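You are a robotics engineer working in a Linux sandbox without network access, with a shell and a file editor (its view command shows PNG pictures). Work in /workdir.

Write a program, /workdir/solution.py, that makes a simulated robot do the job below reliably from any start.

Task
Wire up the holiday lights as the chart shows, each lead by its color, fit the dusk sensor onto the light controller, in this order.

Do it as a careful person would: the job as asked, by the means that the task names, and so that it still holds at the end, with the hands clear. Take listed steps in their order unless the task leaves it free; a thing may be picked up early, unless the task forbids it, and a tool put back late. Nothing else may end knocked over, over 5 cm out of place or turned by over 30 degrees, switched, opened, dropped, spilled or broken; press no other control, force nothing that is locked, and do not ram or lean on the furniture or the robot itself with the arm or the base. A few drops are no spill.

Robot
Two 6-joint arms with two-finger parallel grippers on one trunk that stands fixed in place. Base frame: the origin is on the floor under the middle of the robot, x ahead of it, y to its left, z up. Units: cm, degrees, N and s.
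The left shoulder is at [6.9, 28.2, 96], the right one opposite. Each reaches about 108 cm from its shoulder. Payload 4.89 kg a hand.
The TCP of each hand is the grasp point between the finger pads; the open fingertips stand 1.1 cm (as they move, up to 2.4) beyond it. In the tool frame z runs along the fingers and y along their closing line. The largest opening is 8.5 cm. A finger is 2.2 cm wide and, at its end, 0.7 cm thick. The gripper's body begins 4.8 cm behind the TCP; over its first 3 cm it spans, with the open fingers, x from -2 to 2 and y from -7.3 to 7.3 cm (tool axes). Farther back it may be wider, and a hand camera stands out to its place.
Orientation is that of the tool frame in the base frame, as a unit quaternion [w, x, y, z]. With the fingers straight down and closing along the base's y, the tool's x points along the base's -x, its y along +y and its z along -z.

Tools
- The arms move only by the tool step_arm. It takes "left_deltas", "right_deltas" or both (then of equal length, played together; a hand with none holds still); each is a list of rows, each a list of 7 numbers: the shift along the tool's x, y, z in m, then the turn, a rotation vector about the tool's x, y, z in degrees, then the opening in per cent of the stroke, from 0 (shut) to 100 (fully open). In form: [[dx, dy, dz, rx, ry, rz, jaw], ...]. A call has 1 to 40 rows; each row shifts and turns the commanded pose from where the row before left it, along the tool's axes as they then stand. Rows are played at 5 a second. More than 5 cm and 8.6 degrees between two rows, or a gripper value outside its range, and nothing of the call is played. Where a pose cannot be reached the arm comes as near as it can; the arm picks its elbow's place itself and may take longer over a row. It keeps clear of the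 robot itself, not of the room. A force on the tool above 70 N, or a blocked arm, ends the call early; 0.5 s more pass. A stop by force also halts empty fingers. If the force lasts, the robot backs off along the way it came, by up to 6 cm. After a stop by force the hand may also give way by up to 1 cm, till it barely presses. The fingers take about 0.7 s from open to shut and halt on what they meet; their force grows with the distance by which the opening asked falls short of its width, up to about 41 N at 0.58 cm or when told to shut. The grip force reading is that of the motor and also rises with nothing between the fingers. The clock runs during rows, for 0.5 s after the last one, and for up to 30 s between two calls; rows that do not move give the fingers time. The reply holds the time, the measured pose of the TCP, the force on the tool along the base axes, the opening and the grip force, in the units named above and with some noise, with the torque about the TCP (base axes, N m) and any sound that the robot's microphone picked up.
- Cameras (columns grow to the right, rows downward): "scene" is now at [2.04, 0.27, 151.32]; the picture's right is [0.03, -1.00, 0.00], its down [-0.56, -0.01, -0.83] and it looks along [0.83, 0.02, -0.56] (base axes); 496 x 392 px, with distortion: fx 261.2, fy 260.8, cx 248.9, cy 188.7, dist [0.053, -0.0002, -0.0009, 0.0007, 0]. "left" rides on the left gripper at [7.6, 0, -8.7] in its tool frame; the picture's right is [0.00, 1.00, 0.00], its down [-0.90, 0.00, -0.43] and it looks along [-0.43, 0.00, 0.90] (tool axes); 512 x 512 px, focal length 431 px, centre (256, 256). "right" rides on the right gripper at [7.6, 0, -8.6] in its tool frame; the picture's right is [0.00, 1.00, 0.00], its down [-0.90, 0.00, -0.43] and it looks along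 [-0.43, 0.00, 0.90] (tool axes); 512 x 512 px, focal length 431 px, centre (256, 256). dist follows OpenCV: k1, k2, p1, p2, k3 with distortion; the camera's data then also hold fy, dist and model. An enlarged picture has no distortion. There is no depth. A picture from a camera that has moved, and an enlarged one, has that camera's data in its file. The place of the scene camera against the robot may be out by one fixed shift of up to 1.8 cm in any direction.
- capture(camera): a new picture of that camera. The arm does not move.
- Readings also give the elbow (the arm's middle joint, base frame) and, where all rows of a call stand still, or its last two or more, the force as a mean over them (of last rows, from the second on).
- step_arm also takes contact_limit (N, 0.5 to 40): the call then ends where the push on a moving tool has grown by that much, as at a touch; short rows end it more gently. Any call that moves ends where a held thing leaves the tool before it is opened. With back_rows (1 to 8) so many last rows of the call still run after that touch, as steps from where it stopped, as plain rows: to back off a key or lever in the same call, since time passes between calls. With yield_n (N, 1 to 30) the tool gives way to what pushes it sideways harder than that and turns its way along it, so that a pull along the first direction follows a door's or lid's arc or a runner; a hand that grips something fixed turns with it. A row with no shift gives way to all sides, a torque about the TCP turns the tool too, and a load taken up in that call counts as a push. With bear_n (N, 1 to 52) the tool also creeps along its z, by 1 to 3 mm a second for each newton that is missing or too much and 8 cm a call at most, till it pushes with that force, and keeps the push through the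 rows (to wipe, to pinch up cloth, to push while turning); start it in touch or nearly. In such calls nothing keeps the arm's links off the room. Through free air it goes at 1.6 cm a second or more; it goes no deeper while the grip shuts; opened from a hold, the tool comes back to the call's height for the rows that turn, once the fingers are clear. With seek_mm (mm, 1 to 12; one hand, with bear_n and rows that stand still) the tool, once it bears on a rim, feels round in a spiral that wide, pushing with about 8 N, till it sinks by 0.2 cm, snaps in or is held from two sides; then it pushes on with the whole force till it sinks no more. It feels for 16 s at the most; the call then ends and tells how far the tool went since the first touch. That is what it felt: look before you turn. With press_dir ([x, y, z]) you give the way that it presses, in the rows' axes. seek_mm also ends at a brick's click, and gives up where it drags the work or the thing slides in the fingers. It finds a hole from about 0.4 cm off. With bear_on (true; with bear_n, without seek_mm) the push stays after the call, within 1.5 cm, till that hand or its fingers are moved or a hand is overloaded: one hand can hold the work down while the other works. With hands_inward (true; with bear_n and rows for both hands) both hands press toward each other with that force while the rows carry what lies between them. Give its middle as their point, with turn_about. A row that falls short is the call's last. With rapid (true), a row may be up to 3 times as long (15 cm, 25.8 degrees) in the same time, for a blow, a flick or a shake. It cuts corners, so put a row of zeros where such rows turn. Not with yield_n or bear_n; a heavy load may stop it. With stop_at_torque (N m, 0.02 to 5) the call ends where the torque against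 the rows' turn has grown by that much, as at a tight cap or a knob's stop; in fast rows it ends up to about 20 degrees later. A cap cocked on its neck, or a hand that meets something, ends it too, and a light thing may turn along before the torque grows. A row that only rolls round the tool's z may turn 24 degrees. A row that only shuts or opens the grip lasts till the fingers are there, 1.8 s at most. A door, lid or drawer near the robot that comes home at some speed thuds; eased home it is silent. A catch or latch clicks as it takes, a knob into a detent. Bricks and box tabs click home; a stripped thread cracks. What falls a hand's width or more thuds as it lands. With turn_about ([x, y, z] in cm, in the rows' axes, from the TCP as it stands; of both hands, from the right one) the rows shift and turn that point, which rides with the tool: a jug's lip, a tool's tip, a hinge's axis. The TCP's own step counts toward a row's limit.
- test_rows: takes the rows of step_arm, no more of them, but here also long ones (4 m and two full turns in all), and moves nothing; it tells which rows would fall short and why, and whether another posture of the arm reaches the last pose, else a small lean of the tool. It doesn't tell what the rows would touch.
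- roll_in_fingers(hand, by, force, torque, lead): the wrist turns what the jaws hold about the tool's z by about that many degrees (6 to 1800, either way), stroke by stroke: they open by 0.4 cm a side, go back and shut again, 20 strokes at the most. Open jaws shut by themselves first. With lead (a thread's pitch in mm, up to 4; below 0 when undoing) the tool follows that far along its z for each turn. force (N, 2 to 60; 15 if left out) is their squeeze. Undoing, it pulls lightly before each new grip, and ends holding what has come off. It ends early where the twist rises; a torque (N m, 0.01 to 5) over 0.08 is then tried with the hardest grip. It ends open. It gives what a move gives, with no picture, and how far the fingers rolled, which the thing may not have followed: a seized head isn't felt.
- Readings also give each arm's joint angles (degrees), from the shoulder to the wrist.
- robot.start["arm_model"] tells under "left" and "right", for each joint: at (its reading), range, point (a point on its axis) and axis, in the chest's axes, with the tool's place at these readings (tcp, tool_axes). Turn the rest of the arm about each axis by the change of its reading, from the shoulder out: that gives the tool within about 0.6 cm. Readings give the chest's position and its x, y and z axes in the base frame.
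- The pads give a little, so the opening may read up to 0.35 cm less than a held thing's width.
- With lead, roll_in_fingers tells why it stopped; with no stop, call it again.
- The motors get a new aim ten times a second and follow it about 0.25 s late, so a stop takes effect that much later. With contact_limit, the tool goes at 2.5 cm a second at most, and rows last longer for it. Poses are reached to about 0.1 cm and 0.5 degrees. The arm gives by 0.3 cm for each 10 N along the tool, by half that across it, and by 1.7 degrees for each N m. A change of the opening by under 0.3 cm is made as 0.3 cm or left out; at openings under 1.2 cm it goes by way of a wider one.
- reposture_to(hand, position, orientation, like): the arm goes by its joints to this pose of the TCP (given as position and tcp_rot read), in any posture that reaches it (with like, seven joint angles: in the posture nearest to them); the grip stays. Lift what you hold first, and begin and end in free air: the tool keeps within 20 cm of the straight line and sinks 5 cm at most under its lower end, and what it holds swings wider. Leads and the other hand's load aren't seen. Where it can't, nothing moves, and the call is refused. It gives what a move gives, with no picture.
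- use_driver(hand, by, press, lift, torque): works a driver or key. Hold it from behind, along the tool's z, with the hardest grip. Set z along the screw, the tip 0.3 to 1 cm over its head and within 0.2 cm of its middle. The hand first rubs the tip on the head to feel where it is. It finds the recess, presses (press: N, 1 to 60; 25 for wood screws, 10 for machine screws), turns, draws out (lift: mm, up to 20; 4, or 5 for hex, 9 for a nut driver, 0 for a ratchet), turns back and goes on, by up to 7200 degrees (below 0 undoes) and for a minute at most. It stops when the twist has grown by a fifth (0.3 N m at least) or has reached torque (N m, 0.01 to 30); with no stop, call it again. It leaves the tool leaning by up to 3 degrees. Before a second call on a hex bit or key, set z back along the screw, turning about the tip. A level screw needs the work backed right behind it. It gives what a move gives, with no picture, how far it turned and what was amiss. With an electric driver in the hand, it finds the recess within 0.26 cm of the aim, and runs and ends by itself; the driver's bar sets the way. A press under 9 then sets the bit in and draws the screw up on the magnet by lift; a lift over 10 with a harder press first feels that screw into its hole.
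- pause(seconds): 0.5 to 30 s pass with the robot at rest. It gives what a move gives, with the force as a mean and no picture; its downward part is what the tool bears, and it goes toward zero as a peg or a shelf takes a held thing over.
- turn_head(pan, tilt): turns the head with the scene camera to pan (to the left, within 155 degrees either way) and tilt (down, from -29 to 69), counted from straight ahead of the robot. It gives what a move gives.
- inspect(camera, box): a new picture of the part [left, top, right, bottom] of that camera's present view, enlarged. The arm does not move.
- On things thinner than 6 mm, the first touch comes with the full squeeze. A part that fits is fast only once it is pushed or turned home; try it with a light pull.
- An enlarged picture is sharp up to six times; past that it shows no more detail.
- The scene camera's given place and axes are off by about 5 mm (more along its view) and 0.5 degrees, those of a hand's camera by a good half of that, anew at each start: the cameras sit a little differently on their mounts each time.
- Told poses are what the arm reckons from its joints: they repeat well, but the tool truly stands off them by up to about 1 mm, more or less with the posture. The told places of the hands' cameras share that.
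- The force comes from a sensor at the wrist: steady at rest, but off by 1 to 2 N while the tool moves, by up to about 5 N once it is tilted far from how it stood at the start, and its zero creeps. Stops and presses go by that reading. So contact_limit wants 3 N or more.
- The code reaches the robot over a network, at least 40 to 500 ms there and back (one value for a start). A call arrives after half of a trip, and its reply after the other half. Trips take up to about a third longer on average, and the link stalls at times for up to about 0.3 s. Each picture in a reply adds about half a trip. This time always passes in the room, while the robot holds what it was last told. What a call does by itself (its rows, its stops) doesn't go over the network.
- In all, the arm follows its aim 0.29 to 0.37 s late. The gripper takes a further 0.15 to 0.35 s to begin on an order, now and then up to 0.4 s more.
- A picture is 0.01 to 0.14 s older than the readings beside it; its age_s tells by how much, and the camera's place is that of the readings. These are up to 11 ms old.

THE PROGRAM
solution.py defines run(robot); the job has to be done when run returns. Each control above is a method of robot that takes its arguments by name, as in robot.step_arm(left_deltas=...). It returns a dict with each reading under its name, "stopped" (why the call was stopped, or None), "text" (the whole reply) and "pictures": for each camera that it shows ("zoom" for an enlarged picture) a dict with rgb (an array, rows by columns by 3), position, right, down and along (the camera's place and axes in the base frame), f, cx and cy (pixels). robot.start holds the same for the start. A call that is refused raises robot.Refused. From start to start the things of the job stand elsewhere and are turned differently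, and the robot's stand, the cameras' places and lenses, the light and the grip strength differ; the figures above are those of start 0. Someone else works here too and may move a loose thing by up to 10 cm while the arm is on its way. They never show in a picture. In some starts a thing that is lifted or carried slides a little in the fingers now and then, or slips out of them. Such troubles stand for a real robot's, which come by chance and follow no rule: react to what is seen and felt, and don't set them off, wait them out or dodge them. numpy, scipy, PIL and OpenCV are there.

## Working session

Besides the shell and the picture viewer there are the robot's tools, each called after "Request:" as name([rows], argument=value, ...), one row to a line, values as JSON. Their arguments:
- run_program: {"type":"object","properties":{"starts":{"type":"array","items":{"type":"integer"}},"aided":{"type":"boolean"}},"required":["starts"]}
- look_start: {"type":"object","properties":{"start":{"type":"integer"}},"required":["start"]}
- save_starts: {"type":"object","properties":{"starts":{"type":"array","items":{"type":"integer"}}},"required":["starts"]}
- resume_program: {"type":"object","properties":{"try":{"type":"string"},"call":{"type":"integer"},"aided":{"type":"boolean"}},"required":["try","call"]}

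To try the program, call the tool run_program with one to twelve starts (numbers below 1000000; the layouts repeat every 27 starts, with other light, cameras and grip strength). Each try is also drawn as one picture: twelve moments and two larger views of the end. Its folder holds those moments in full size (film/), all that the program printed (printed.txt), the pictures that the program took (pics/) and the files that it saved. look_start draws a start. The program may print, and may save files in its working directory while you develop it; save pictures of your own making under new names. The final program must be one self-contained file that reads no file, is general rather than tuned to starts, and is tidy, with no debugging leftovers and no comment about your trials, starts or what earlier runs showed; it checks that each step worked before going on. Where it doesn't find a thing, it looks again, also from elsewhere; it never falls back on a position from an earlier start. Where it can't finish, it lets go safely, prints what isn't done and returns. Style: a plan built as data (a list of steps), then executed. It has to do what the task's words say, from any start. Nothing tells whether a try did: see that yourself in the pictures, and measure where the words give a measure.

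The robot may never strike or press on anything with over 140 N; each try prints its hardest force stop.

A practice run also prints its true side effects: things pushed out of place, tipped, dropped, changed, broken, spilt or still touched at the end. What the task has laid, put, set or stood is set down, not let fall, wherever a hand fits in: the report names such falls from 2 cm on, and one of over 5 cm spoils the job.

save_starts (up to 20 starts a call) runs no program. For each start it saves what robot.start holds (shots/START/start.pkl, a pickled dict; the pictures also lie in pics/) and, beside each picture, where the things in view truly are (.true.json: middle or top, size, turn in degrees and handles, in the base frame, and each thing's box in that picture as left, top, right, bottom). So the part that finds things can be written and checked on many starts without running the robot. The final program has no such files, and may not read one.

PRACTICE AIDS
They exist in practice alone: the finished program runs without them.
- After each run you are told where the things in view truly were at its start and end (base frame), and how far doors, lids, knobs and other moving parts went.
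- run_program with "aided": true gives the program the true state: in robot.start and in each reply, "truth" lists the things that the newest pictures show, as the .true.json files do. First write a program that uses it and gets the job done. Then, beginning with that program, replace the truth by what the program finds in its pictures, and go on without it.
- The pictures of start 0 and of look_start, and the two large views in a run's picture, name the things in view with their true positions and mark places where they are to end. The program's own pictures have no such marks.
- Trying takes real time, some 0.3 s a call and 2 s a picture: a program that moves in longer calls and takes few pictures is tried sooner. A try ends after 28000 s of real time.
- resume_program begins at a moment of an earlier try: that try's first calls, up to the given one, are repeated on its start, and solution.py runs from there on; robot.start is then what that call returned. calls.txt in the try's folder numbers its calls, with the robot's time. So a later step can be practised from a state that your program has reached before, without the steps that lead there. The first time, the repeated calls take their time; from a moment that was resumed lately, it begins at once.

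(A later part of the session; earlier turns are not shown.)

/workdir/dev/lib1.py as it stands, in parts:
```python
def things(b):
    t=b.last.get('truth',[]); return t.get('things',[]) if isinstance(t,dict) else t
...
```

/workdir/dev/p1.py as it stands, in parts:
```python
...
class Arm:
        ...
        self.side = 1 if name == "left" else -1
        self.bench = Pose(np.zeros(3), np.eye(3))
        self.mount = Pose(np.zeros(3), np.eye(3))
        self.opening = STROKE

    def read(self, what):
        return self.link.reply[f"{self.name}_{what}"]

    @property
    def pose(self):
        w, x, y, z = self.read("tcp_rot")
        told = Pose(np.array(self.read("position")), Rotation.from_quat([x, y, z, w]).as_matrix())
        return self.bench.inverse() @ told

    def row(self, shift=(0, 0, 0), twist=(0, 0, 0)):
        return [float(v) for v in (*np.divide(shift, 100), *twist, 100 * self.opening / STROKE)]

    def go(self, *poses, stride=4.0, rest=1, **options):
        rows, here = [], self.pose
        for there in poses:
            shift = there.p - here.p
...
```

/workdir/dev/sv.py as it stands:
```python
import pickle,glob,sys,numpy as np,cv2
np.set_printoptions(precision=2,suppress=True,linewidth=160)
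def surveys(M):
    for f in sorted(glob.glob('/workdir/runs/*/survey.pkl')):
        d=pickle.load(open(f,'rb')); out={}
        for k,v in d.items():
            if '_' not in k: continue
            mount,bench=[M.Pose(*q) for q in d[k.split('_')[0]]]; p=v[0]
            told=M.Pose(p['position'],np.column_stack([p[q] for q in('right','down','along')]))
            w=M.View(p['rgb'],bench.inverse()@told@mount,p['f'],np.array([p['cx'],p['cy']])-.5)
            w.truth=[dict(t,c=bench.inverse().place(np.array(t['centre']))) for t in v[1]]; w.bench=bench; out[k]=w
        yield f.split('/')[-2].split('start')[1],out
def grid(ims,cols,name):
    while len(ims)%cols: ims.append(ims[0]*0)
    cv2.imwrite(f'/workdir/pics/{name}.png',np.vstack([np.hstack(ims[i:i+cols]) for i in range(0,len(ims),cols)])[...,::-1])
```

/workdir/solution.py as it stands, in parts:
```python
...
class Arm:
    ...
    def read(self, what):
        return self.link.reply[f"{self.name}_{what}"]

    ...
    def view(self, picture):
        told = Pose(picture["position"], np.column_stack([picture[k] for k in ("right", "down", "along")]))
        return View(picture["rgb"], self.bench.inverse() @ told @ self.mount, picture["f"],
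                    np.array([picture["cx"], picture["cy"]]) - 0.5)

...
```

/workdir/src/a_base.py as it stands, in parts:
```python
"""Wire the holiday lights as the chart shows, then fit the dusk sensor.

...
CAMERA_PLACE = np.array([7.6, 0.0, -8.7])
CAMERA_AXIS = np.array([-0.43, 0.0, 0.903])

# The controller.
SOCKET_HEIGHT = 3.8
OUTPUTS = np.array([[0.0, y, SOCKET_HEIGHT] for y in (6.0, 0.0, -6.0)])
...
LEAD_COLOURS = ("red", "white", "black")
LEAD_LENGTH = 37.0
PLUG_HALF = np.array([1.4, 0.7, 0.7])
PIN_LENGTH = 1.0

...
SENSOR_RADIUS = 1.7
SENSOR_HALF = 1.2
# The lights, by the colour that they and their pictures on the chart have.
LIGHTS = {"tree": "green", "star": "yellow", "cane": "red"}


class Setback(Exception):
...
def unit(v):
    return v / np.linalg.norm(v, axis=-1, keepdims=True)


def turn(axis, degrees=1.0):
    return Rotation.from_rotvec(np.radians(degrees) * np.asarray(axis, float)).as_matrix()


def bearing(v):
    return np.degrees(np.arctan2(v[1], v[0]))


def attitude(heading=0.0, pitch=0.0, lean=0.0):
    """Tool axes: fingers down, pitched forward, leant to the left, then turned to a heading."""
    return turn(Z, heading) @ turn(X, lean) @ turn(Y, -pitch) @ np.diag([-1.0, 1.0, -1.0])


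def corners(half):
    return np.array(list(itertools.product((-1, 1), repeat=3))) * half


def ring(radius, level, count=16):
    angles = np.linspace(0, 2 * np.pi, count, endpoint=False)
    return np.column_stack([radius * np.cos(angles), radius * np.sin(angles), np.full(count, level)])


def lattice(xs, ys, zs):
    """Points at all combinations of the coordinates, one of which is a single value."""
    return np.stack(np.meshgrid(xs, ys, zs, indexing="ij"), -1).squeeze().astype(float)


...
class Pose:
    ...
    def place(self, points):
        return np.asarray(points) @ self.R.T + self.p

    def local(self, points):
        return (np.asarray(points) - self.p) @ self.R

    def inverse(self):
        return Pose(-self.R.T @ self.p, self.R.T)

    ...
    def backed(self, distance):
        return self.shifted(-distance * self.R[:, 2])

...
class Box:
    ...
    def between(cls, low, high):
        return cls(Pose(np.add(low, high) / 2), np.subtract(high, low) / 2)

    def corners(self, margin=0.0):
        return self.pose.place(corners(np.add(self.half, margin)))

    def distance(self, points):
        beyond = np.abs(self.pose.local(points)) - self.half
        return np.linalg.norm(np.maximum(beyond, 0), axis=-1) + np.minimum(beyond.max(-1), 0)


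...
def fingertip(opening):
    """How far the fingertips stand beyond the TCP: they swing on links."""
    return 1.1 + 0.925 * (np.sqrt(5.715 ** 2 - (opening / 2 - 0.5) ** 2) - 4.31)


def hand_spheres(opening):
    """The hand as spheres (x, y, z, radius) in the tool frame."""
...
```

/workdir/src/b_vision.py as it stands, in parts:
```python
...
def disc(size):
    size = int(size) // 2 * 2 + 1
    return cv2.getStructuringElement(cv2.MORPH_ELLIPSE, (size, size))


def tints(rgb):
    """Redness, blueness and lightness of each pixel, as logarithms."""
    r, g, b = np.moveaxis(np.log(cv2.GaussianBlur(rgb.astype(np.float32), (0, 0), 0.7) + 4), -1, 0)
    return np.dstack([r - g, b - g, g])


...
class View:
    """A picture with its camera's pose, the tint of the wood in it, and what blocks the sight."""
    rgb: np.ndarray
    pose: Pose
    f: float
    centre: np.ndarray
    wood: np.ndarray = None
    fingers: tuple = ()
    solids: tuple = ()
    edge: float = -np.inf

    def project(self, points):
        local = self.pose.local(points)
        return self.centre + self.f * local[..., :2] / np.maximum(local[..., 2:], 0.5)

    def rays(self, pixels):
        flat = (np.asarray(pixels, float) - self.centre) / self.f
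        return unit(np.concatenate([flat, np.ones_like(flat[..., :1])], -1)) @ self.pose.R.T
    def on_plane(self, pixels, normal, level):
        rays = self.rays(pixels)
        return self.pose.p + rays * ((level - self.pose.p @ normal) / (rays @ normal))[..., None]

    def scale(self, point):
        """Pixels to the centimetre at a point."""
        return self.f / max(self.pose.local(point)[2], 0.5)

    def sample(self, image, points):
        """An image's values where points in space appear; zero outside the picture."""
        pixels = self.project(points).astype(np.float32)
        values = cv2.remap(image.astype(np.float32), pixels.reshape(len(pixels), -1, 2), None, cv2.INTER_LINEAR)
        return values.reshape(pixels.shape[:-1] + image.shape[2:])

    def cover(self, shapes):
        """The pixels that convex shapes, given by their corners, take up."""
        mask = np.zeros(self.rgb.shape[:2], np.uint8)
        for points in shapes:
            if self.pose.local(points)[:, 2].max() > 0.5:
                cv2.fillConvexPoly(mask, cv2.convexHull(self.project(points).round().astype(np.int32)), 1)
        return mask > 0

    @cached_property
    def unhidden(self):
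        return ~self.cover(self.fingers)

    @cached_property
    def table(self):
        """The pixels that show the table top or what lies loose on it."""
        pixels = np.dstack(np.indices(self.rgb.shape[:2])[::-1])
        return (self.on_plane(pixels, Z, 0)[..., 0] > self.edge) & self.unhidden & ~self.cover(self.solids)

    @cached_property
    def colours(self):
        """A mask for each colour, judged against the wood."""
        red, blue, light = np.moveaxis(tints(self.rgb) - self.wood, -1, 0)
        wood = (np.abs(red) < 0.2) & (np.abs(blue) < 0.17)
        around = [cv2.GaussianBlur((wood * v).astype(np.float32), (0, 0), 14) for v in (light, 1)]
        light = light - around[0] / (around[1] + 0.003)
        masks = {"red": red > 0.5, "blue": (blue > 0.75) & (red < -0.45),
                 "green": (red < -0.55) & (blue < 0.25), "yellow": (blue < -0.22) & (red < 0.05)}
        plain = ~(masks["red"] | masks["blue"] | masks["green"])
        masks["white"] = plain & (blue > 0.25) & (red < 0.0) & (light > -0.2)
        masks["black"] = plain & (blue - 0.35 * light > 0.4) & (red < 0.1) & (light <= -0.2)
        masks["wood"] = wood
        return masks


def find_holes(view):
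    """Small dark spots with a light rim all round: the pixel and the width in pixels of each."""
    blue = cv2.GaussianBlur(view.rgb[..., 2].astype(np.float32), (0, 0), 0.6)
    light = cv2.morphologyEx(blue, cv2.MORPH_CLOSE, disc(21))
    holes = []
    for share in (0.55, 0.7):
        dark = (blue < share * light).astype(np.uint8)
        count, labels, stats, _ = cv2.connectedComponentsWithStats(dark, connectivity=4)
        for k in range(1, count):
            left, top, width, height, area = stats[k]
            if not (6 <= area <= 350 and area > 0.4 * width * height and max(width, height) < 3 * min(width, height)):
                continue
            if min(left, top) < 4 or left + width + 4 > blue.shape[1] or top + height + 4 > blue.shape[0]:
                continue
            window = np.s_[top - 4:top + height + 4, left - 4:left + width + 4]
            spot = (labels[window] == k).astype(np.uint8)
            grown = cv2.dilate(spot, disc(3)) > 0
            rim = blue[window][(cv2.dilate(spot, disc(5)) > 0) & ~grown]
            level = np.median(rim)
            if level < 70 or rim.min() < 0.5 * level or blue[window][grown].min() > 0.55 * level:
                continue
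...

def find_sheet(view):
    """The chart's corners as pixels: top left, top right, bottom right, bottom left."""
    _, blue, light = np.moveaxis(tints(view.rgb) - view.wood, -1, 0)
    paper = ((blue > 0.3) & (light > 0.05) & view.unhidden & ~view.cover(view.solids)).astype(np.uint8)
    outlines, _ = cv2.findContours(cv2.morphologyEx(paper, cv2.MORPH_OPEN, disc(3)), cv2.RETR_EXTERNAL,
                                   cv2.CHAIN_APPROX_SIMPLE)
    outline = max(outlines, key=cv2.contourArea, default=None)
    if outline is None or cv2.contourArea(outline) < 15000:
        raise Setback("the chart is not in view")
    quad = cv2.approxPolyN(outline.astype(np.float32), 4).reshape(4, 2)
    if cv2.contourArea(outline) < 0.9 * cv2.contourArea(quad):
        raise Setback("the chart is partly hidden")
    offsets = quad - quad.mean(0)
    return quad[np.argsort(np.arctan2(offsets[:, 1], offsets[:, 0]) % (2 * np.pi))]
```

```bash
cd /workdir && python - <<'E'
import re
s=open('src/b_vision.py').read()
s=s.replace('''    """A picture with its camera's pose, the tint of the wood in it, and what blocks the sight."""''','''    """A picture with its camera's pose, what blocks the sight, and the table's near edge."""''')
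s=s.replace("    wood: np.ndarray = None\n","")
s=s.replace('''    def scale(self, point):
        """Pixels to the centimetre at a point."""
        return self.f / max(self.pose.local(point)[2], 0.5)
''','''    def scale(self, points):
        """Pixels to the centimetre at points."""
        return self.f / np.maximum(self.pose.local(points)[..., 2], 0.5)
''')
s=s.replace('''    @cached_property
    def unhidden(self):
        return ~self.cover(self.fingers)

    @cached_property
    def table(self):
        """The pixels that show the table top or what lies loose on it."""
        pixels = np.dstack(np.indices(self.rgb.shape[:2])[::-1])
        return (self.on_plane(pixels, Z, 0)[..., 0] > self.edge) & self.unhidden & ~self.cover(self.solids)

    @cached_property
    def colours(self):
        """A mask for each colour, judged against the wood."""
        red, blue, light = np.moveaxis(tints(self.rgb) - self.wood, -1, 0)
''','''    @cached_property
    def ground(self):
        """For each pixel, the point that it shows at the height of a cable on the table."""
        return self.on_plane(np.dstack(np.indices(self.rgb.shape[:2])[::-1]), Z, CABLE_WIDTH / 2)

    @cached_property
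    def unhidden(self):
        return ~self.cover((*self.fingers, *self.solids))

    @cached_property
    def table(self):
        """The pixels that show the table top or what lies loose on it."""
        return self.unhidden & (self.ground[..., 0] > self.edge)

    @cached_property
    def contrasts(self):
        """Redness, blueness and lightness against the wood of the table."""
        values = tints(self.rgb)
        warm = self.table & (values[..., 0] - values[..., 1] > 0.4)
        return np.moveaxis(values - np.median(values[warm] if warm.any() else values[0], 0), -1, 0)

    @cached_property
    def colours(self):
        """A mask for each colour."""
        red, blue, light = self.contrasts
''')
s=s.replace('''        masks["wood"] = wood
        return masks
''','''        masks["wood"] = wood
        return masks

    @cached_property
    def top(self):
        """The table's wood, with the leads that lie on it taken in."""
        size = 2.6 * self.scale(self.ground[256, 256])
        wood = cv2.morphologyEx(self.colours["wood"].astype(np.uint8), cv2.MORPH_OPEN, disc(3))
        return self.table & (cv2.morphologyEx(wood, cv2.MORPH_CLOSE, disc(min(size, 81))) > 0)

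    def leads(self, colours):
        """The pixels of leads of these colours on the table, without specks."""
        mask = np.zeros_like(self.table)
        for colour in colours:
            _, labels = cv2.connectedComponents((self.colours[colour] & self.top).astype(np.uint8))
            areas = np.bincount(labels.ravel(), self.scale(self.ground).ravel() ** -2.0)
            mask |= (labels > 0) & (areas[labels] > 1.2)
        return mask

    def room(self, points, colours):
        """How far the table is bare round points, where only leads of these colours count."""
        bare = np.pad((self.top & ~self.leads(colours))[1:-1, 1:-1], 1).astype(np.uint8)
        return self.sample(cv2.distanceTransform(bare, cv2.DIST_L2, 5), points) / self.scale(points)
''')
i=s.index('def find_sheet')
s=s[:i]+'''def find_chart(view):
    """The chart's pose: its origin is the middle of the sheet, with z up the sheet and x into it."""
    _, blue, light = view.contrasts
    paper = cv2.morphologyEx(((blue > 0.3) & (light > 0.05) & view.unhidden).astype(np.uint8), cv2.MORPH_OPEN, disc(3))
    outline = max(cv2.findContours(paper, cv2.RETR_EXTERNAL, cv2.CHAIN_APPROX_SIMPLE)[0], key=cv2.contourArea,
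                  default=None)
    if outline is None or cv2.contourArea(outline) < 15000:
        return None
    quad = cv2.approxPolyN(outline.astype(np.float32), 4).reshape(4, 2)
    quad = quad[np.argsort(bearing((quad - quad.mean(0)).T) % 360)]
    model = CHART_HALF * np.array([[0, 1, 1], [0, -1, 1], [0, -1, -1], [0, 1, -1]])

    def pose(v):
        return Pose(v[:3], turn(Z, v[3]) @ turn(Y, v[4]))

    fit = least_squares(lambda v: (view.project(pose(v).place(model)) - quad).ravel(), [30.0, 0, 14, 0, 30])
    return pose(fit.x) if np.abs(fit.fun).max() < 5 else None


def read_chart(view, chart):
    """For each output, the lead's colour and the light that its row shows; None if that is unclear."""
    red, blue, light = view.contrasts
    across, down = np.arange(-CHART_HALF[1], CHART_HALF[1], 0.1), np.arange(-CHART_HALF[2], CHART_HALF[2], 0.1)
    sheet = view.sample(np.dstack([red, blue, light]), chart.place(lattice(0, -across, -down))).swapaxes(0, 1)
    return sheet


'''
open('src/b_vision.py','w').write(s)
s=open('src/a_base.py').read()
s=s.replace("LEAD_LENGTH = 37.0\n","LEAD_LENGTH = 37.0\nCABLE_WIDTH = 0.4\n")
s=s.replace('''LIGHTS = {"tree": "green", "star": "yellow", "cane": "red"}
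''','''LIGHTS = {"tree": "green", "star": "yellow", "cane": "red"}
CHART_HALF = np.array([0.5, 21.0, 14.85])
''')
open('src/a_base.py','w').write(s)
E
cat > dev/ld.py <<'E'
import sys,glob,types; sys.path.insert(0,'/workdir/dev')
from sv import *
M=types.ModuleType('M'); sys.modules['M']=M
exec(compile(''.join(open(f).read() for f in sorted(glob.glob('/workdir/src/*.py'))),'/workdir/solution.py','exec'),M.__dict__)
from M import *
E
cat > /tmp/t.py <<'E'
import sys; sys.path.insert(0,'/workdir/dev')
from ld import *
ims=[]
sol=[Box.between((0,-10,0),(10,10,6))]+[Box.between((0,y-4,0),(9,y+4,7)) for y in(-23,20.5,33.5)]
for s,d in surveys(M):
    v=d['left_chart']; v.solids=[b.corners(.3) for b in sol]; c=find_chart(v)
    if c is None: print(s,'none'); continue
    print(s,c.p,bearing(c.R[:,0]).round(1))
    ims.append(v.sample(v.rgb,c.place(lattice(0,-np.arange(-21,21,.1),-np.arange(-14.85,14.85,.1)))).swapaxes(0,1).astype(np.uint8))
grid(ims[1:9],4,'a')
E
python /tmp/t.py
```

```text
13 none
6 none
11 none
12 none
14 none
16 none
18 none
19 none
2 none
20 none
22 none
23 none
25 none
9 noneTraceback (most recent call last):
  File "/tmp/t.py", line 10, in <module>
    grid(ims[1:9],4,'a')
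    ~~~~^^^^^^^^^^^^^^^^
  File "/workdir/dev/sv.py", line 15, in grid
    cv2.imwrite(f'/workdir/pics/{name}.png',np.vstack([np.hstack(ims[i:i+cols]) for i in range(0,len(ims),cols)])[...,::-1])
                                            ~~~~~~~~~^^^^^^^^^^^^^^^^^^^^^^^^^^^^^^^^^^^^^^^^^^^^^^^^^^^^^^^^^^^^
    return _nx.concatenate(arrs, 0, dtype=dtype, casting=casting)
           ~~~~~~~~~~~~~~~^^^^^^^^^^^^^^^^^^^^^^^^^^^^^^^^^^^^^^^
ValueError: need at least one array to concatenate
```

View /workdir/pics/a.png

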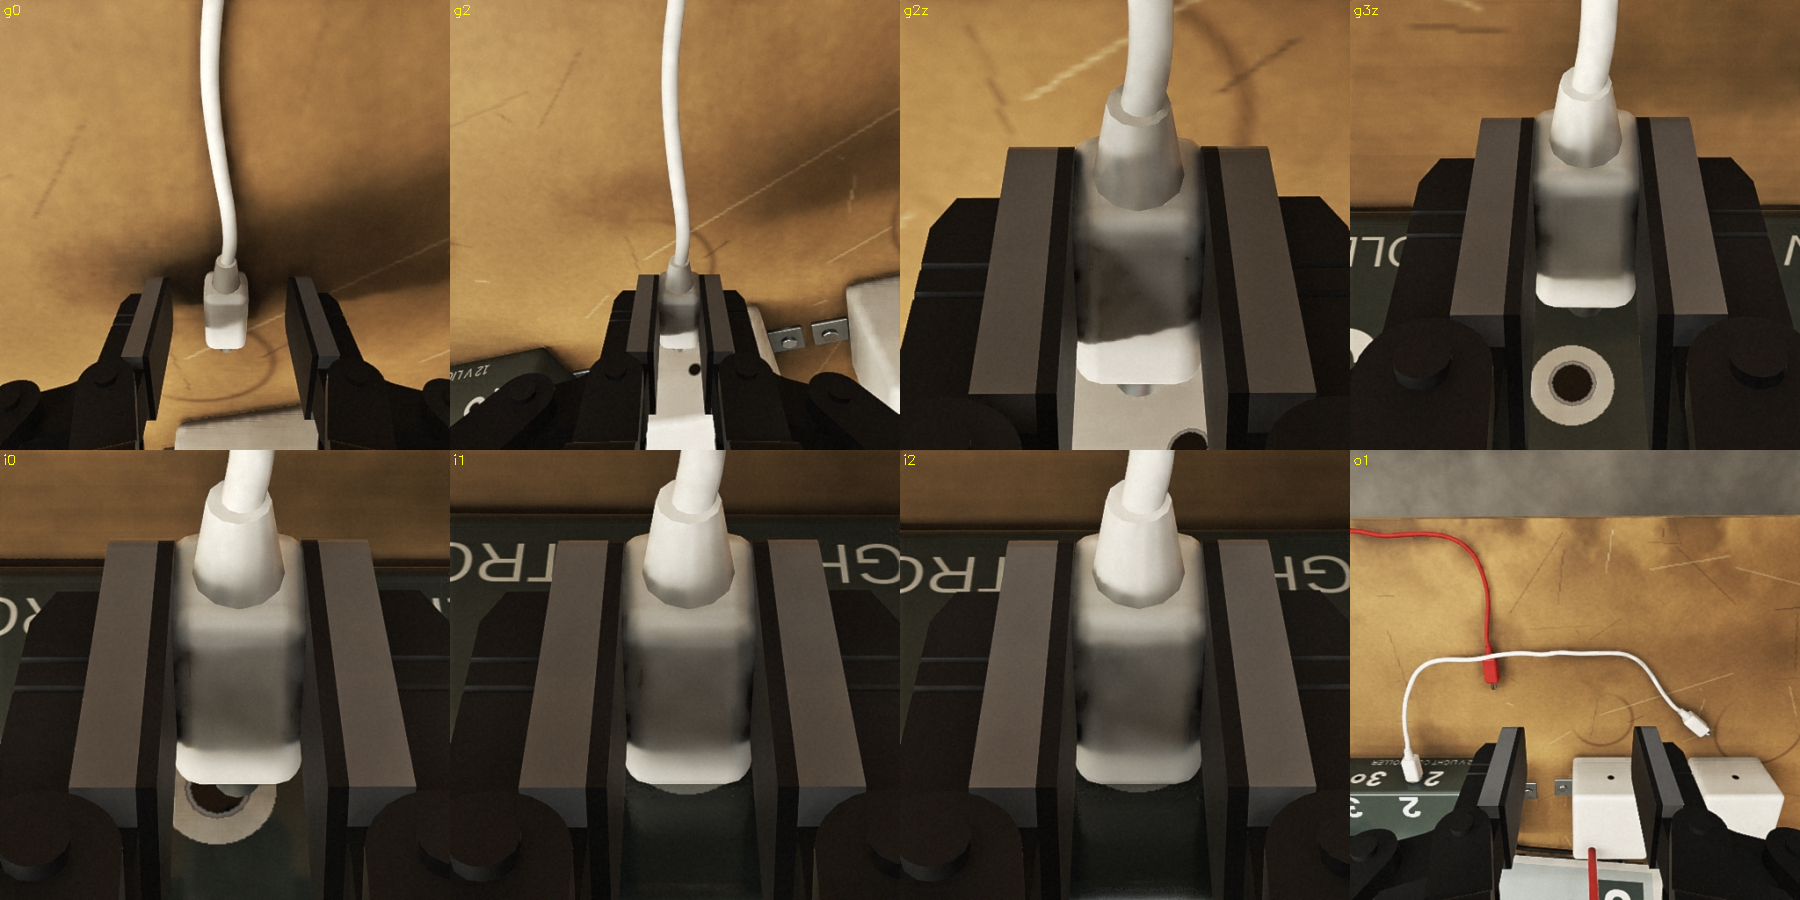

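```bash
cd /workdir && rm pics/a.png; cat > /tmp/t3.py <<'E'
import sys; sys.path.insert(0,'/workdir/dev')
from ld import *
sol=[Box.between((0,-10,0),(10,10,6))]+[Box.between((0,y-4,0),(9,y+4,7)) for y in(-23,20.5,33.5)]
for s,d in list(surveys(M))[:4]:
    view=d['left_chart']; view.solids=[b.corners(.3) for b in sol]
    _, blue, light = view.contrasts
    paper = cv2.morphologyEx(((blue > 0.3) & (light > 0.05) & view.unhidden).astype(np.uint8), cv2.MORPH_OPEN, disc(3))
    outline = max(cv2.findContours(paper, cv2.RETR_EXTERNAL, cv2.CHAIN_APPROX_SIMPLE)[0], key=cv2.contourArea)
    quad = cv2.approxPolyN(outline.astype(np.float32), 4).reshape(4, 2)
    quad = quad[np.argsort(bearing((quad - quad.mean(0)).T) % 360)]
    model = CHART_HALF * np.array([[0, 1, 1], [0, -1, 1], [0, -1, -1], [0, 1, -1]])
    pose=lambda v: Pose(v[:3], turn(Z, v[3]) @ turn(Y, v[4]))
    fit = least_squares(lambda v: (view.project(pose(v).place(model)) - quad).ravel(), [30.0, 0, 14, 0, 30])
    print(s,cv2.contourArea(outline),quad.ravel(),fit.x,fit.fun)
E
python /tmp/t3.py
```

```text
13 961.5 [210.43 334.93  88.1  338.63 132.   324.   207.29 320.8 ] [156.71 -39.38  15.19 -30.57  81.44] [-17.25   3.99  14.78  -2.42 -11.12  -4.36  13.27   3.77]
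6 188.0 [192.   327.   164.71 327.   189.93 313.42 218.03 315.43] [365.88 -59.54  -6.52 -61.69  70.17] [ 0.83  1.63 -0.37 -1.61  0.35 -1.12 -0.81  1.35]
11 104.5 [192. 307. 158. 307. 158. 302. 187. 302.] [ 558.62 -107.33   -8.39   -3.5    80.44] [-1.72  0.02  1.7   0.02 -1.54 -0.03  1.55 -0.01]
12 825.5 [138.   300.    59.13 300.    64.75 285.   141.75 285.  ] [219.12 -86.65  10.87 -23.66  76.91] [-2.66  0.96  2.58 -0.74 -2.02 -1.5   2.09  1.46]
```

```bash
cd /workdir && cat >> /tmp/t3.py <<'E'
    print(view.unhidden.mean(),view.table.mean(),(blue>.3).mean(),(light>.05).mean(),paper.mean(), view.rgb[200,150],view.contrasts[:,200,150], view.rgb[400,256],view.contrasts[:,400,256])
grid([view.rgb,np.dstack([paper*255,view.unhidden*np.uint8(100),paper*255])],2,'a')
E
python /tmp/t3.py | tail -1
```

```text
0.851043701171875 0.851043701171875 0.0133819580078125 0.49303436279296875 0.00777435302734375 [233 244 242] [-0.23  0.29  0.89] [127 104  76] [0.01 0.01 0.06]
```

View /workdir/pics/a.png

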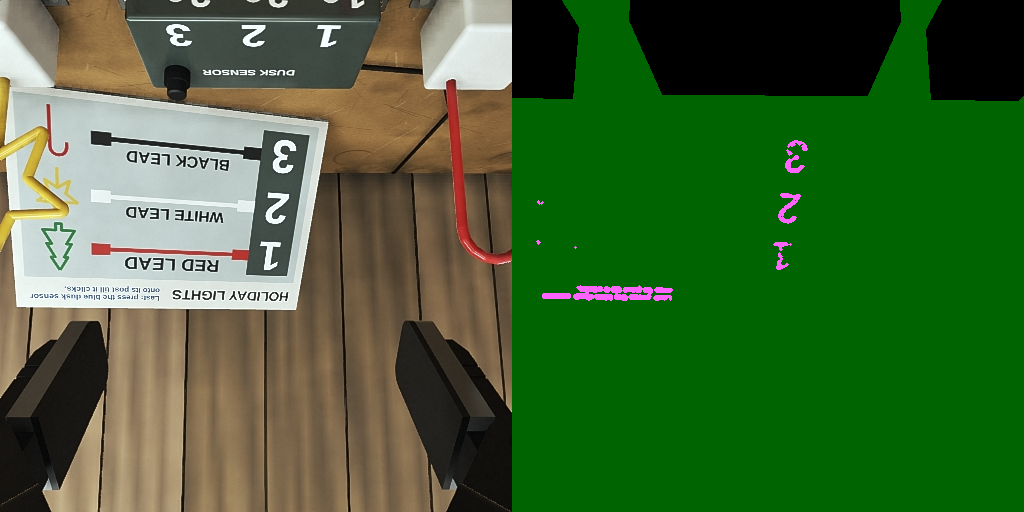

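```bash
cd /workdir && python - <<'E'
s=open('src/b_vision.py').read()
s=s.replace("edge: float = -np.inf","edge: float = -TABLE_DEPTH")
s=s.replace("return self.unhidden & (self.ground[..., 0] > self.edge)","return self.unhidden & (self.edge < self.ground[..., 0]) & (self.ground[..., 0] < TABLE_DEPTH)")
open('src/b_vision.py','w').write(s)
s=open('src/a_base.py').read()
s=s.replace("# The controller.\n","# How far before and behind the sockets things are looked for.\nTABLE_DEPTH = 45.0\n\n# The controller.\n")
open('src/a_base.py','w').write(s)
E
rm pics/a.png; python /tmp/t.py
```

```text
13 [31.63 -7.12 13.68] 11.4
6 [27.75 -5.09 13.35] -2.1
11 [29.   -1.91 13.62] 12.4
12 [ 29.58 -11.33  13.59] -13.8
14 [31.44  9.35 13.69] -8.1
16 none
18 [27.7  -2.67 13.61] -2.2
19 [29.89  5.97 13.65] 3.5
2 none
20 [31.15 -2.64 13.67] 9.7
22 none
23 none
25 [ 29.47 -13.09  13.79] 11.3
9 [22.61  2.77 13.71] -4.7
```

View /workdir/pics/a.png

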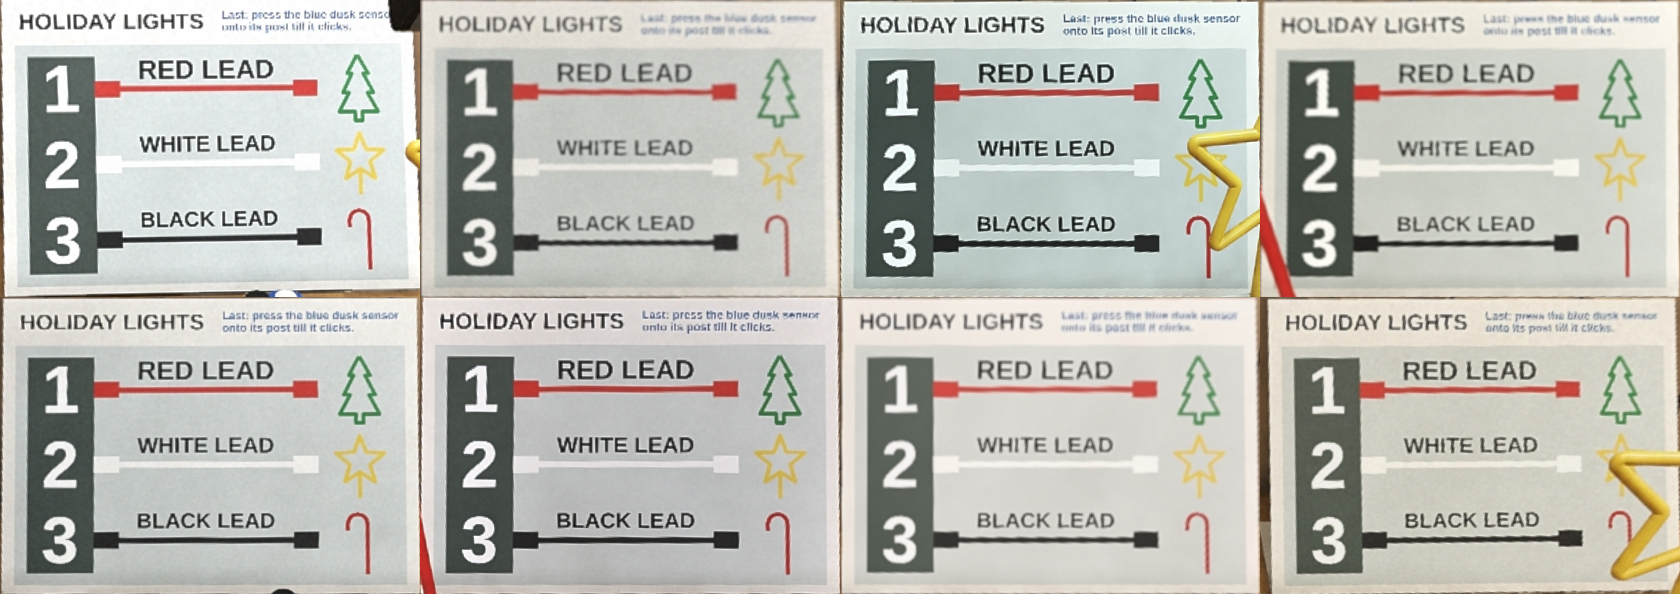

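```bash
cd /workdir && python - <<'E'
s=open('src/b_vision.py').read()
i=s.index('def find_chart')
s=s[:i]+'''def find_chart(view):
    """The chart's pose: its origin is the middle of the sheet, with z up the sheet and x into it."""
    _, blue, light = view.contrasts
    paper = opened((blue > 0.25) & (light > 0.05) & view.unhidden, 3).astype(np.uint8)
    outlines, _ = cv2.findContours(paper, cv2.RETR_EXTERNAL, cv2.CHAIN_APPROX_NONE)
    outline = max(outlines, key=cv2.contourArea, default=None)
    if outline is None or cv2.contourArea(outline) < 15000:
        return None
    quad = cv2.approxPolyN(outline.astype(np.float32), 4).reshape(4, 2)
    quad = quad[np.argsort(bearing((quad - quad.mean(0)).T) % 360)]

    def pose(v):
        return Pose(v[:3], turn(Z, v[3]) @ turn(Y, v[4]))

    def sheet(v):
        return view.project(pose(v).place(CHART_HALF * [[0, 1, 1], [0, -1, 1], [0, -1, -1], [0, 1, -1]]))

    rough = least_squares(lambda v: (sheet(v) - quad).ravel(), [30.0, 0, 14, 0, 30])
    fine = least_squares(lambda v: outside(outline[:, 0], sheet(v)), rough.x, loss="cauchy")
    return pose(fine.x) if np.median(np.abs(fine.fun)) < 1.5 else None


def read_chart(view, chart):
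    """For each output, the lead's colour and the light that its row shows; None if that is unclear."""
    values = tints(view.rgb)

    def patch(y, z, width, height):
        points = lattice(0, y + np.linspace(-width, width, 30) / 2, z + np.linspace(-height, height, 30) / 2)
        return view.sample(values, chart.place(points)).reshape(-1, 3)

    rows = []
    for z in CHART_ROWS:
        icon = patch(CHART_ICONS, z, 6.0, 6.5)
        paper = np.median(icon, 0)
        red, _, light = np.median(patch(CHART_PLUGS, z, 1.4, 0.8), 0) - paper
        lead = "red" if red > 0.4 else "black" if light < -0.5 else "white"
        rows.append((lead, max(LIGHTS, key=lambda name: (icon.mean(0) - paper)[:2] @ HUES[LIGHTS[name]])))
    return rows if all(len(set(column)) == len(rows) for column in zip(*rows)) else None


'''
s=s.replace('''def tints(rgb):''','''def opened(mask, size):
    return cv2.morphologyEx(mask.astype(np.uint8), cv2.MORPH_OPEN, disc(size)) > 0


def closed(mask, size):
    return ~opened(~mask, size)


def outside(pixels, points):
    """How far pixels lie outside the convex hull of points; below zero within it."""
    hull = points[cv2.convexHull(points.astype(np.float32), returnPoints=False).ravel()]
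    normals = unit(np.roll(hull, -1, 0) - hull)[:, ::-1] * (1, -1)
    return (pixels @ normals.T - (hull * normals).sum(1)).max(1)


def tints(rgb):''')
s=s.replace('''        size = 2.6 * self.scale(self.ground[256, 256])
        wood = cv2.morphologyEx(self.colours["wood"].astype(np.uint8), cv2.MORPH_OPEN, disc(3))
        return self.table & (cv2.morphologyEx(wood, cv2.MORPH_CLOSE, disc(min(size, 81))) > 0)
''','''        size = 2.6 * self.scale(self.on_plane(self.centre, Z, 0))
        return self.table & closed(opened(self.colours["wood"], 3), min(size, 81))
''')
open('src/b_vision.py','w').write(s)
s=open('src/a_base.py').read()
s=s.replace('''CHART_HALF = np.array([0.5, 21.0, 14.85])
''','''HUES = {"green": (-0.85, -0.53), "yellow": (0.15, -0.99), "red": (1.0, 0.0)}

# The chart, from the middle of its sheet: the rows' heights, and the columns of drawn plugs and of lights.
CHART_HALF = np.array([0.5, 21.0, 14.85])
CHART_ROWS = (5.75, -1.85, -9.45)
CHART_PLUGS, CHART_ICONS = -9.5, -15.0
''')
open('src/a_base.py','w').write(s)
E
cat > src/c_things.py <<'E'
# ------------------------------------------------------------------------------------ loose things

@dataclass
class Thing:
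    """Something loose that rests at a level: on the table or on top of a box."""
    colour: str
    pose: Pose
    level: float = 0.0

    @classmethod
    def find(cls, view, colour, supports=()):
        """All things of this kind and colour in a picture, the clearest first."""
        mask, known = cls.silhouette(view, colour)
        depth = cv2.distanceTransform((mask & known).astype(np.uint8), cv2.DIST_L2, 5) / view.scale(view.ground)
        _, _, stats, middles = cv2.connectedComponentsWithStats((depth > 0.48).astype(np.uint8))
        found = []
        for pixel in middles[1:][np.argsort(-stats[1:, cv2.CC_STAT_AREA])][:6]:
            levels = [0.0] + [box.top for box in supports if box.distance(view.on_plane(pixel, Z, box.top + 1)) < 1.5]
            guesses = [cls(colour, Pose(view.on_plane(pixel, Z, level + rest.p[2]), turn(Z, heading) @ rest.R), level)
                       for level in levels for rest, headings in cls.rests for heading in headings]
            misfit, thing = cls.match(view, mask, known, guesses)
            if misfit < cls.worst_misfit:
                found.append((misfit, thing))
        return distinct([thing for _, thing in sorted(found, key=lambda pair: pair[0])])

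    @classmethod
    def match(cls, view, mask, known, guesses):
        """Shift and turn the best guesses till their outline fits a mask: the share that doesn't, and the thing."""
        scale = view.scale(guesses[0].pose.p)
        span = np.arange(-3.4, 3.41, 0.1)
        offsets = lattice(span, span, 0)[..., :2]
        pixels = view.project(guesses[0].pose.p) + scale * offsets[np.linalg.norm(offsets, axis=-1) < span[-1]]
        seen, weight = (lookup(image, pixels) for image in (mask, known))

        def moved(thing, v):
            return replace(thing, pose=Pose(thing.pose.p + (v[0], v[1], 0), turn(Z, 30 * v[2]) @ thing.pose.R))

        def drawn(thing, swell=0.0):
            return np.max([share * expit((swell - outside(pixels, view.project(thing.pose.place(part))) / scale) / 0.04)
                           for share, part in cls.shape], 0)

        def errors(v, thing):
            return np.append(weight * (drawn(moved(thing, v), v[3]) - seen), 20 * v[3])

        guesses = sorted(guesses, key=lambda thing: np.square(errors(np.zeros(4), thing)).sum())[:4]
        fits = [(least_squares(errors, np.zeros(4), args=(thing,), ftol=1e-3, max_nfev=25), thing) for thing in guesses]
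        fit, thing = min(fits, key=lambda pair: pair[0].cost)
        thing = moved(thing, fit.x)
        return 2 * fit.cost / (weight @ drawn(thing) + 1), thing

    def grasps(self, floor=0.1):
        """Tool poses that take it by its sides with the fingertips this high, the handiest first."""
        tips = corners([1.1, self.width / 2, 0]) + fingertip(self.width) * Z
        for heading, pitch in self.approaches():
            grasp = Pose(self.pose.place(self.handle), attitude(heading, pitch)).backed(self.depth)
            lacking = self.level + floor - grasp.place(tips)[:, 2].min()
            yield grasp.backed(max(lacking, 0) / -grasp.R[2, 2])


class Plug(Thing):
    width, opening = 2 * PLUG_HALF[1], 2.9
    handle, depth = -0.3 * X, 1.8
    worst_misfit = 0.45
    rests = [(Pose(PLUG_HALF[2] * Z), range(0, 360, 30))]
    shape = [(1.0, np.vstack([corners(PLUG_HALF - 0.13 * (1 - axis)) for axis in (X, Y, Z)])),
             (1.0, np.vstack([ring(0.52, -1.4), ring(0.33, -2.4)])[:, ::-1]),
             (1.0, np.vstack([ring(0.2, -2.4), ring(0.2, -4.5)])[:, ::-1]),
             (0.4, np.vstack([ring(0.27, 1.4), ring(0.27, 2.4)])[:, ::-1])]

    @staticmethod
    def silhouette(view, colour):
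        return view.colours[colour], view.table

    def approaches(self):
        heading = bearing(self.pose.R[:, 0])
        return [(heading + flip, pitch) for flip in (0, 180) for pitch in (15, 24, 32, 5, -10, -25)]


class Sensor(Thing):
    width, opening = 2 * SENSOR_RADIUS, 5.0
    handle, depth = 0.2 * Z, 1.2
    worst_misfit = 0.45
    rests = [(Pose(SENSOR_HALF * Z), [0]), (Pose(SENSOR_RADIUS * Z, turn(Y, 90)), range(0, 180, 30))]
    shape = [(1.0, np.vstack([ring(SENSOR_RADIUS, level, 24) for level in (-SENSOR_HALF, SENSOR_HALF)]))]

    @staticmethod
    def silhouette(view, colour):
        mask = opened(view.colours[colour], 3).astype(np.uint8)
        for outline in cv2.findContours(mask, cv2.RETR_EXTERNAL, cv2.CHAIN_APPROX_SIMPLE)[0]:
            cv2.fillConvexPoly(mask, cv2.convexHull(outline), 1)
        return mask > 0, view.table | (mask > 0)

    def approaches(self):
        return sorted(itertools.product(range(-165, 181, 15), (15, 25, 5, 33, 40, -15, -25, -33, -40)),
                      key=lambda way: abs(way[0]) / 6 + abs(way[1] - 15))


def distinct(things):
    """The things without those that stand where an earlier one does."""
    return [thing for k, thing in enumerate(things)
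            if all(np.linalg.norm(thing.pose.p - other.pose.p) > 1.3 for other in things[:k])]


E
python - <<'E'
s=open('/workdir/src/b_vision.py').read()
s=s.replace('''        """An image's values where points in space appear; zero outside the picture."""
        pixels = self.project(points).astype(np.float32)
        values = cv2.remap(image.astype(np.float32), pixels.reshape(len(pixels), -1, 2), None, cv2.INTER_LINEAR)
        return values.reshape(pixels.shape[:-1] + image.shape[2:])
''','''        return lookup(image, self.project(points))
''')
s=s.replace('''def outside(''','''def lookup(image, pixels):
    """An image's values at pixels; zero outside the picture."""
    places = pixels.astype(np.float32).reshape(len(pixels), -1, 2)
    values = cv2.remap(image.astype(np.float32), places, None, cv2.INTER_LINEAR)
    return values.reshape(pixels.shape[:-1] + image.shape[2:])


def outside(''',1)
open('/workdir/src/b_vision.py','w').write(s)
s=open('/workdir/src/a_base.py').read()
s=s.replace('''    def corners(self, margin=0.0):''','''    @property
    def top(self):
        return self.pose.p[2] + self.half[2]

    def corners(self, margin=0.0):''')
open('/workdir/src/a_base.py','w').write(s)
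E
cat > /tmp/t.py <<'E'
import sys,time; sys.path.insert(0,'/workdir/dev')
from ld import *
sol=[Box.between((0,-10,0),(10,10,6)),Box.between((4,-12.5,0),(6,12.5,.5))]+[b for y in(-23,20.5,33.5) for b in (Box.between((0,y-4,0),(9,y+4,7)),Box.between((3.5,y-6.5,0),(5.5,y+6.5,.5)))]
om=Thing.match.__func__; log=[]
def m(cls,*a):
    r=om(cls,*a); log.append(r); return r
Thing.match=classmethod(m)
E=[]
for s,d in surveys(M):
    v=d['left_chart']; v.solids=[b.corners(.3) for b in sol]; c=find_chart(v)
    out=[c and (c.p,read_chart(v,c) and ''.join(a[0]+b[0] for a,b in read_chart(v,c)))]; t0=time.time()
    for k,v in d.items():
        if 'over' not in k and 'back' not in k and 'cal0' not in k: continue
        v.edge=-25.3; v.solids=[b.corners(.4) for b in sol+[Box.between((6.3,y-7,7),(7.7,y+7,28)) for y in(-23,20.5,33.5)]+[Box(c,CHART_HALF)]]
        tool=v.pose@Pose(CAMERA_PLACE,np.column_stack([Y,np.cross(CAMERA_AXIS,Y),CAMERA_AXIS])).inverse()
        v.fingers=[tool.place(q[:3]+corners(q[3]+.2)) for q in hand_spheres(8.5) if q[2]>-6 and abs(q[1])>3]
        for col in LEAD_COLOURS+('blue',):
            log.clear(); (Sensor if col=='blue' else Plug).find(v,col,[sol[0]] if col=='blue' else [])
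            for mis,t in log:
                T=[q for q in v.truth if q['name']==('dusk sensor' if col=='blue' else col+' plug') and np.linalg.norm(q['c']-t.pose.p)<2.5]
                if not T:
                    if mis<.7: out.append(('FALSE',k,col,round(mis,2),t.pose.p))
                    continue
                e=(t.pose.p-T[0]['c'])[:2]; a=(bearing(t.pose.R[:,0])-T[0]['yaw']-90+180)%360-180 if col!='blue' else 90*(1-t.pose.R[2,2])
                E.append((col,mis,*e,a))
                if mis>.25 or np.linalg.norm(e)>.35 or abs(a)>8: out.append((k,col,round(mis,2),e,round(a),T[0]['c']))
    print(s,round(time.time()-t0),*[str(o).replace('array','').replace('np.float64','') for o in out])
for col in LEAD_COLOURS+('blue',):
    A=np.array([e[1:] for e in E if e[0]==col]); print(col,len(A),np.median(A,0),np.percentile(abs(A),90,axis=0))
E
python /tmp/t.py
```

```text
13 9 (([32.05, -7.17, 13.62]), 'rtwsbc') ('right_back', 'blue', (0.04), ([-0.37, -0.27]), 90, ([13.96, -1.93,  1.33]))
6 10 (([28.63, -5.36, 13.55]), 'rtwsbc') ('FALSE', 'left_over38', 'white', (0.25), ([40.33, 58.46,  0.7 ])) ('FALSE', 'right_over-12', 'white', (0.16), ([ 20.68, -10.94,   0.7 ])) ('FALSE', 'right_over-12', 'blue', (0.01), ([ 16.32, -11.25,   1.7 ])) ('FALSE', 'right_over-38', 'white', (0.14), ([ 36.06, -25.72,   0.7 ])) ('FALSE', 'right_back', 'white', (0.2), ([ 17.98, -11.35,   0.7 ])) ('right_back', 'blue', (0.03), ([-0.23, -0.13]), 90, ([ 16.31, -11.45,   1.35]))
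11 13 (([29.23, -1.89, 13.56]), 'rtwsbc') ('FALSE', 'left_over12', 'red', (0.53), ([-15.87,  -8.96,   0.7 ])) ('FALSE', 'left_over38', 'white', (0.1), ([38.95, 61.19,  0.7 ])) ('right_over-12', 'red', (0.11), ([-0.39,  0.15]), -10, ([-5.89,  9.72,  0.75])) ('FALSE', 'right_over-38', 'white', (0.15), ([ 30.71, -41.73,   0.7 ])) ('FALSE', 'right_over-38', 'black', (0.14), ([ 39.94, -62.72,   0.7 ])) ('FALSE', 'right_over-38', 'blue', (0.05), ([ 26.47, -41.43,   1.2 ])) ('FALSE', 'right_back', 'blue', (0.01), ([ 25.72, -40.22,   1.7 ]))
12 10 (([ 29.94, -11.36,  13.45]), None) ('FALSE', 'left_over38', 'white', (0.27), ([40.65, 58.5 ,  0.7 ])) ('FALSE', 'right_over-38', 'white', (0.18), ([  3.31, -42.55,   0.7 ])) ('FALSE', 'right_back', 'white', (0.27), ([  1.51, -43.34,   0.7 ]))Traceback (most recent call last):
  File "/tmp/t.py", line 14, in <module>
    v.edge=-25.3; v.solids=[b.corners(.4) for b in sol+[Box.between((6.3,y-7,7),(7.7,y+7,28)) for y in(-23,20.5,33.5)]+[Box(c,CHART_HALF)]]
                            ~~~~~~~~~^^^^
  File "/workdir/solution.py", line 140, in corners
AttributeError: 'NoneType' object has no attribute 'place'
```

```bash
cd /workdir && rm -f pics/a.png; cat > /tmp/t3.py <<'E'
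import sys; sys.path.insert(0,'/workdir/dev')
from ld import *
sol=[Box.between((0,-10,0),(10,10,6))]+[Box.between((0,y-4,0),(9,y+4,7)) for y in(-23,20.5,33.5)]
ims=[]
for s,d in surveys(M):
    v=d['right_back']; T=[t for t in v.truth if t['name']=='dusk sensor']
    if T:
        c=T[0]['c']; px=v.project(c); P=Pose([c[0],c[1],1.2])
        A=np.array([[4,0,120-4*px[0]],[0,4,120-4*px[1]]]); im=cv2.warpAffine(v.rgb,A,(240,240),flags=cv2.INTER_CUBIC)
        for q in v.project(P.place(Sensor.shape[0][1])): cv2.circle(im,tuple((A@[*q,1]).round().astype(int)),1,(255,255,0),-1)
        ims.append(im[::-1,::-1])
    if s in('14','16','22','2'):
        view=d['left_chart']; view.solids=[b.corners(.3) for b in sol]
        _, blue, light = view.contrasts
        paper = opened((blue > 0.25) & (light > 0.05) & view.unhidden, 3).astype(np.uint8)
        ims.append(cv2.resize(np.dstack([paper*255,view.unhidden*np.uint8(100),paper*255]),(240,240),interpolation=cv2.INTER_AREA))
grid(ims,6,'a')
E
python /tmp/t3.py
```

```text
(no output)
```

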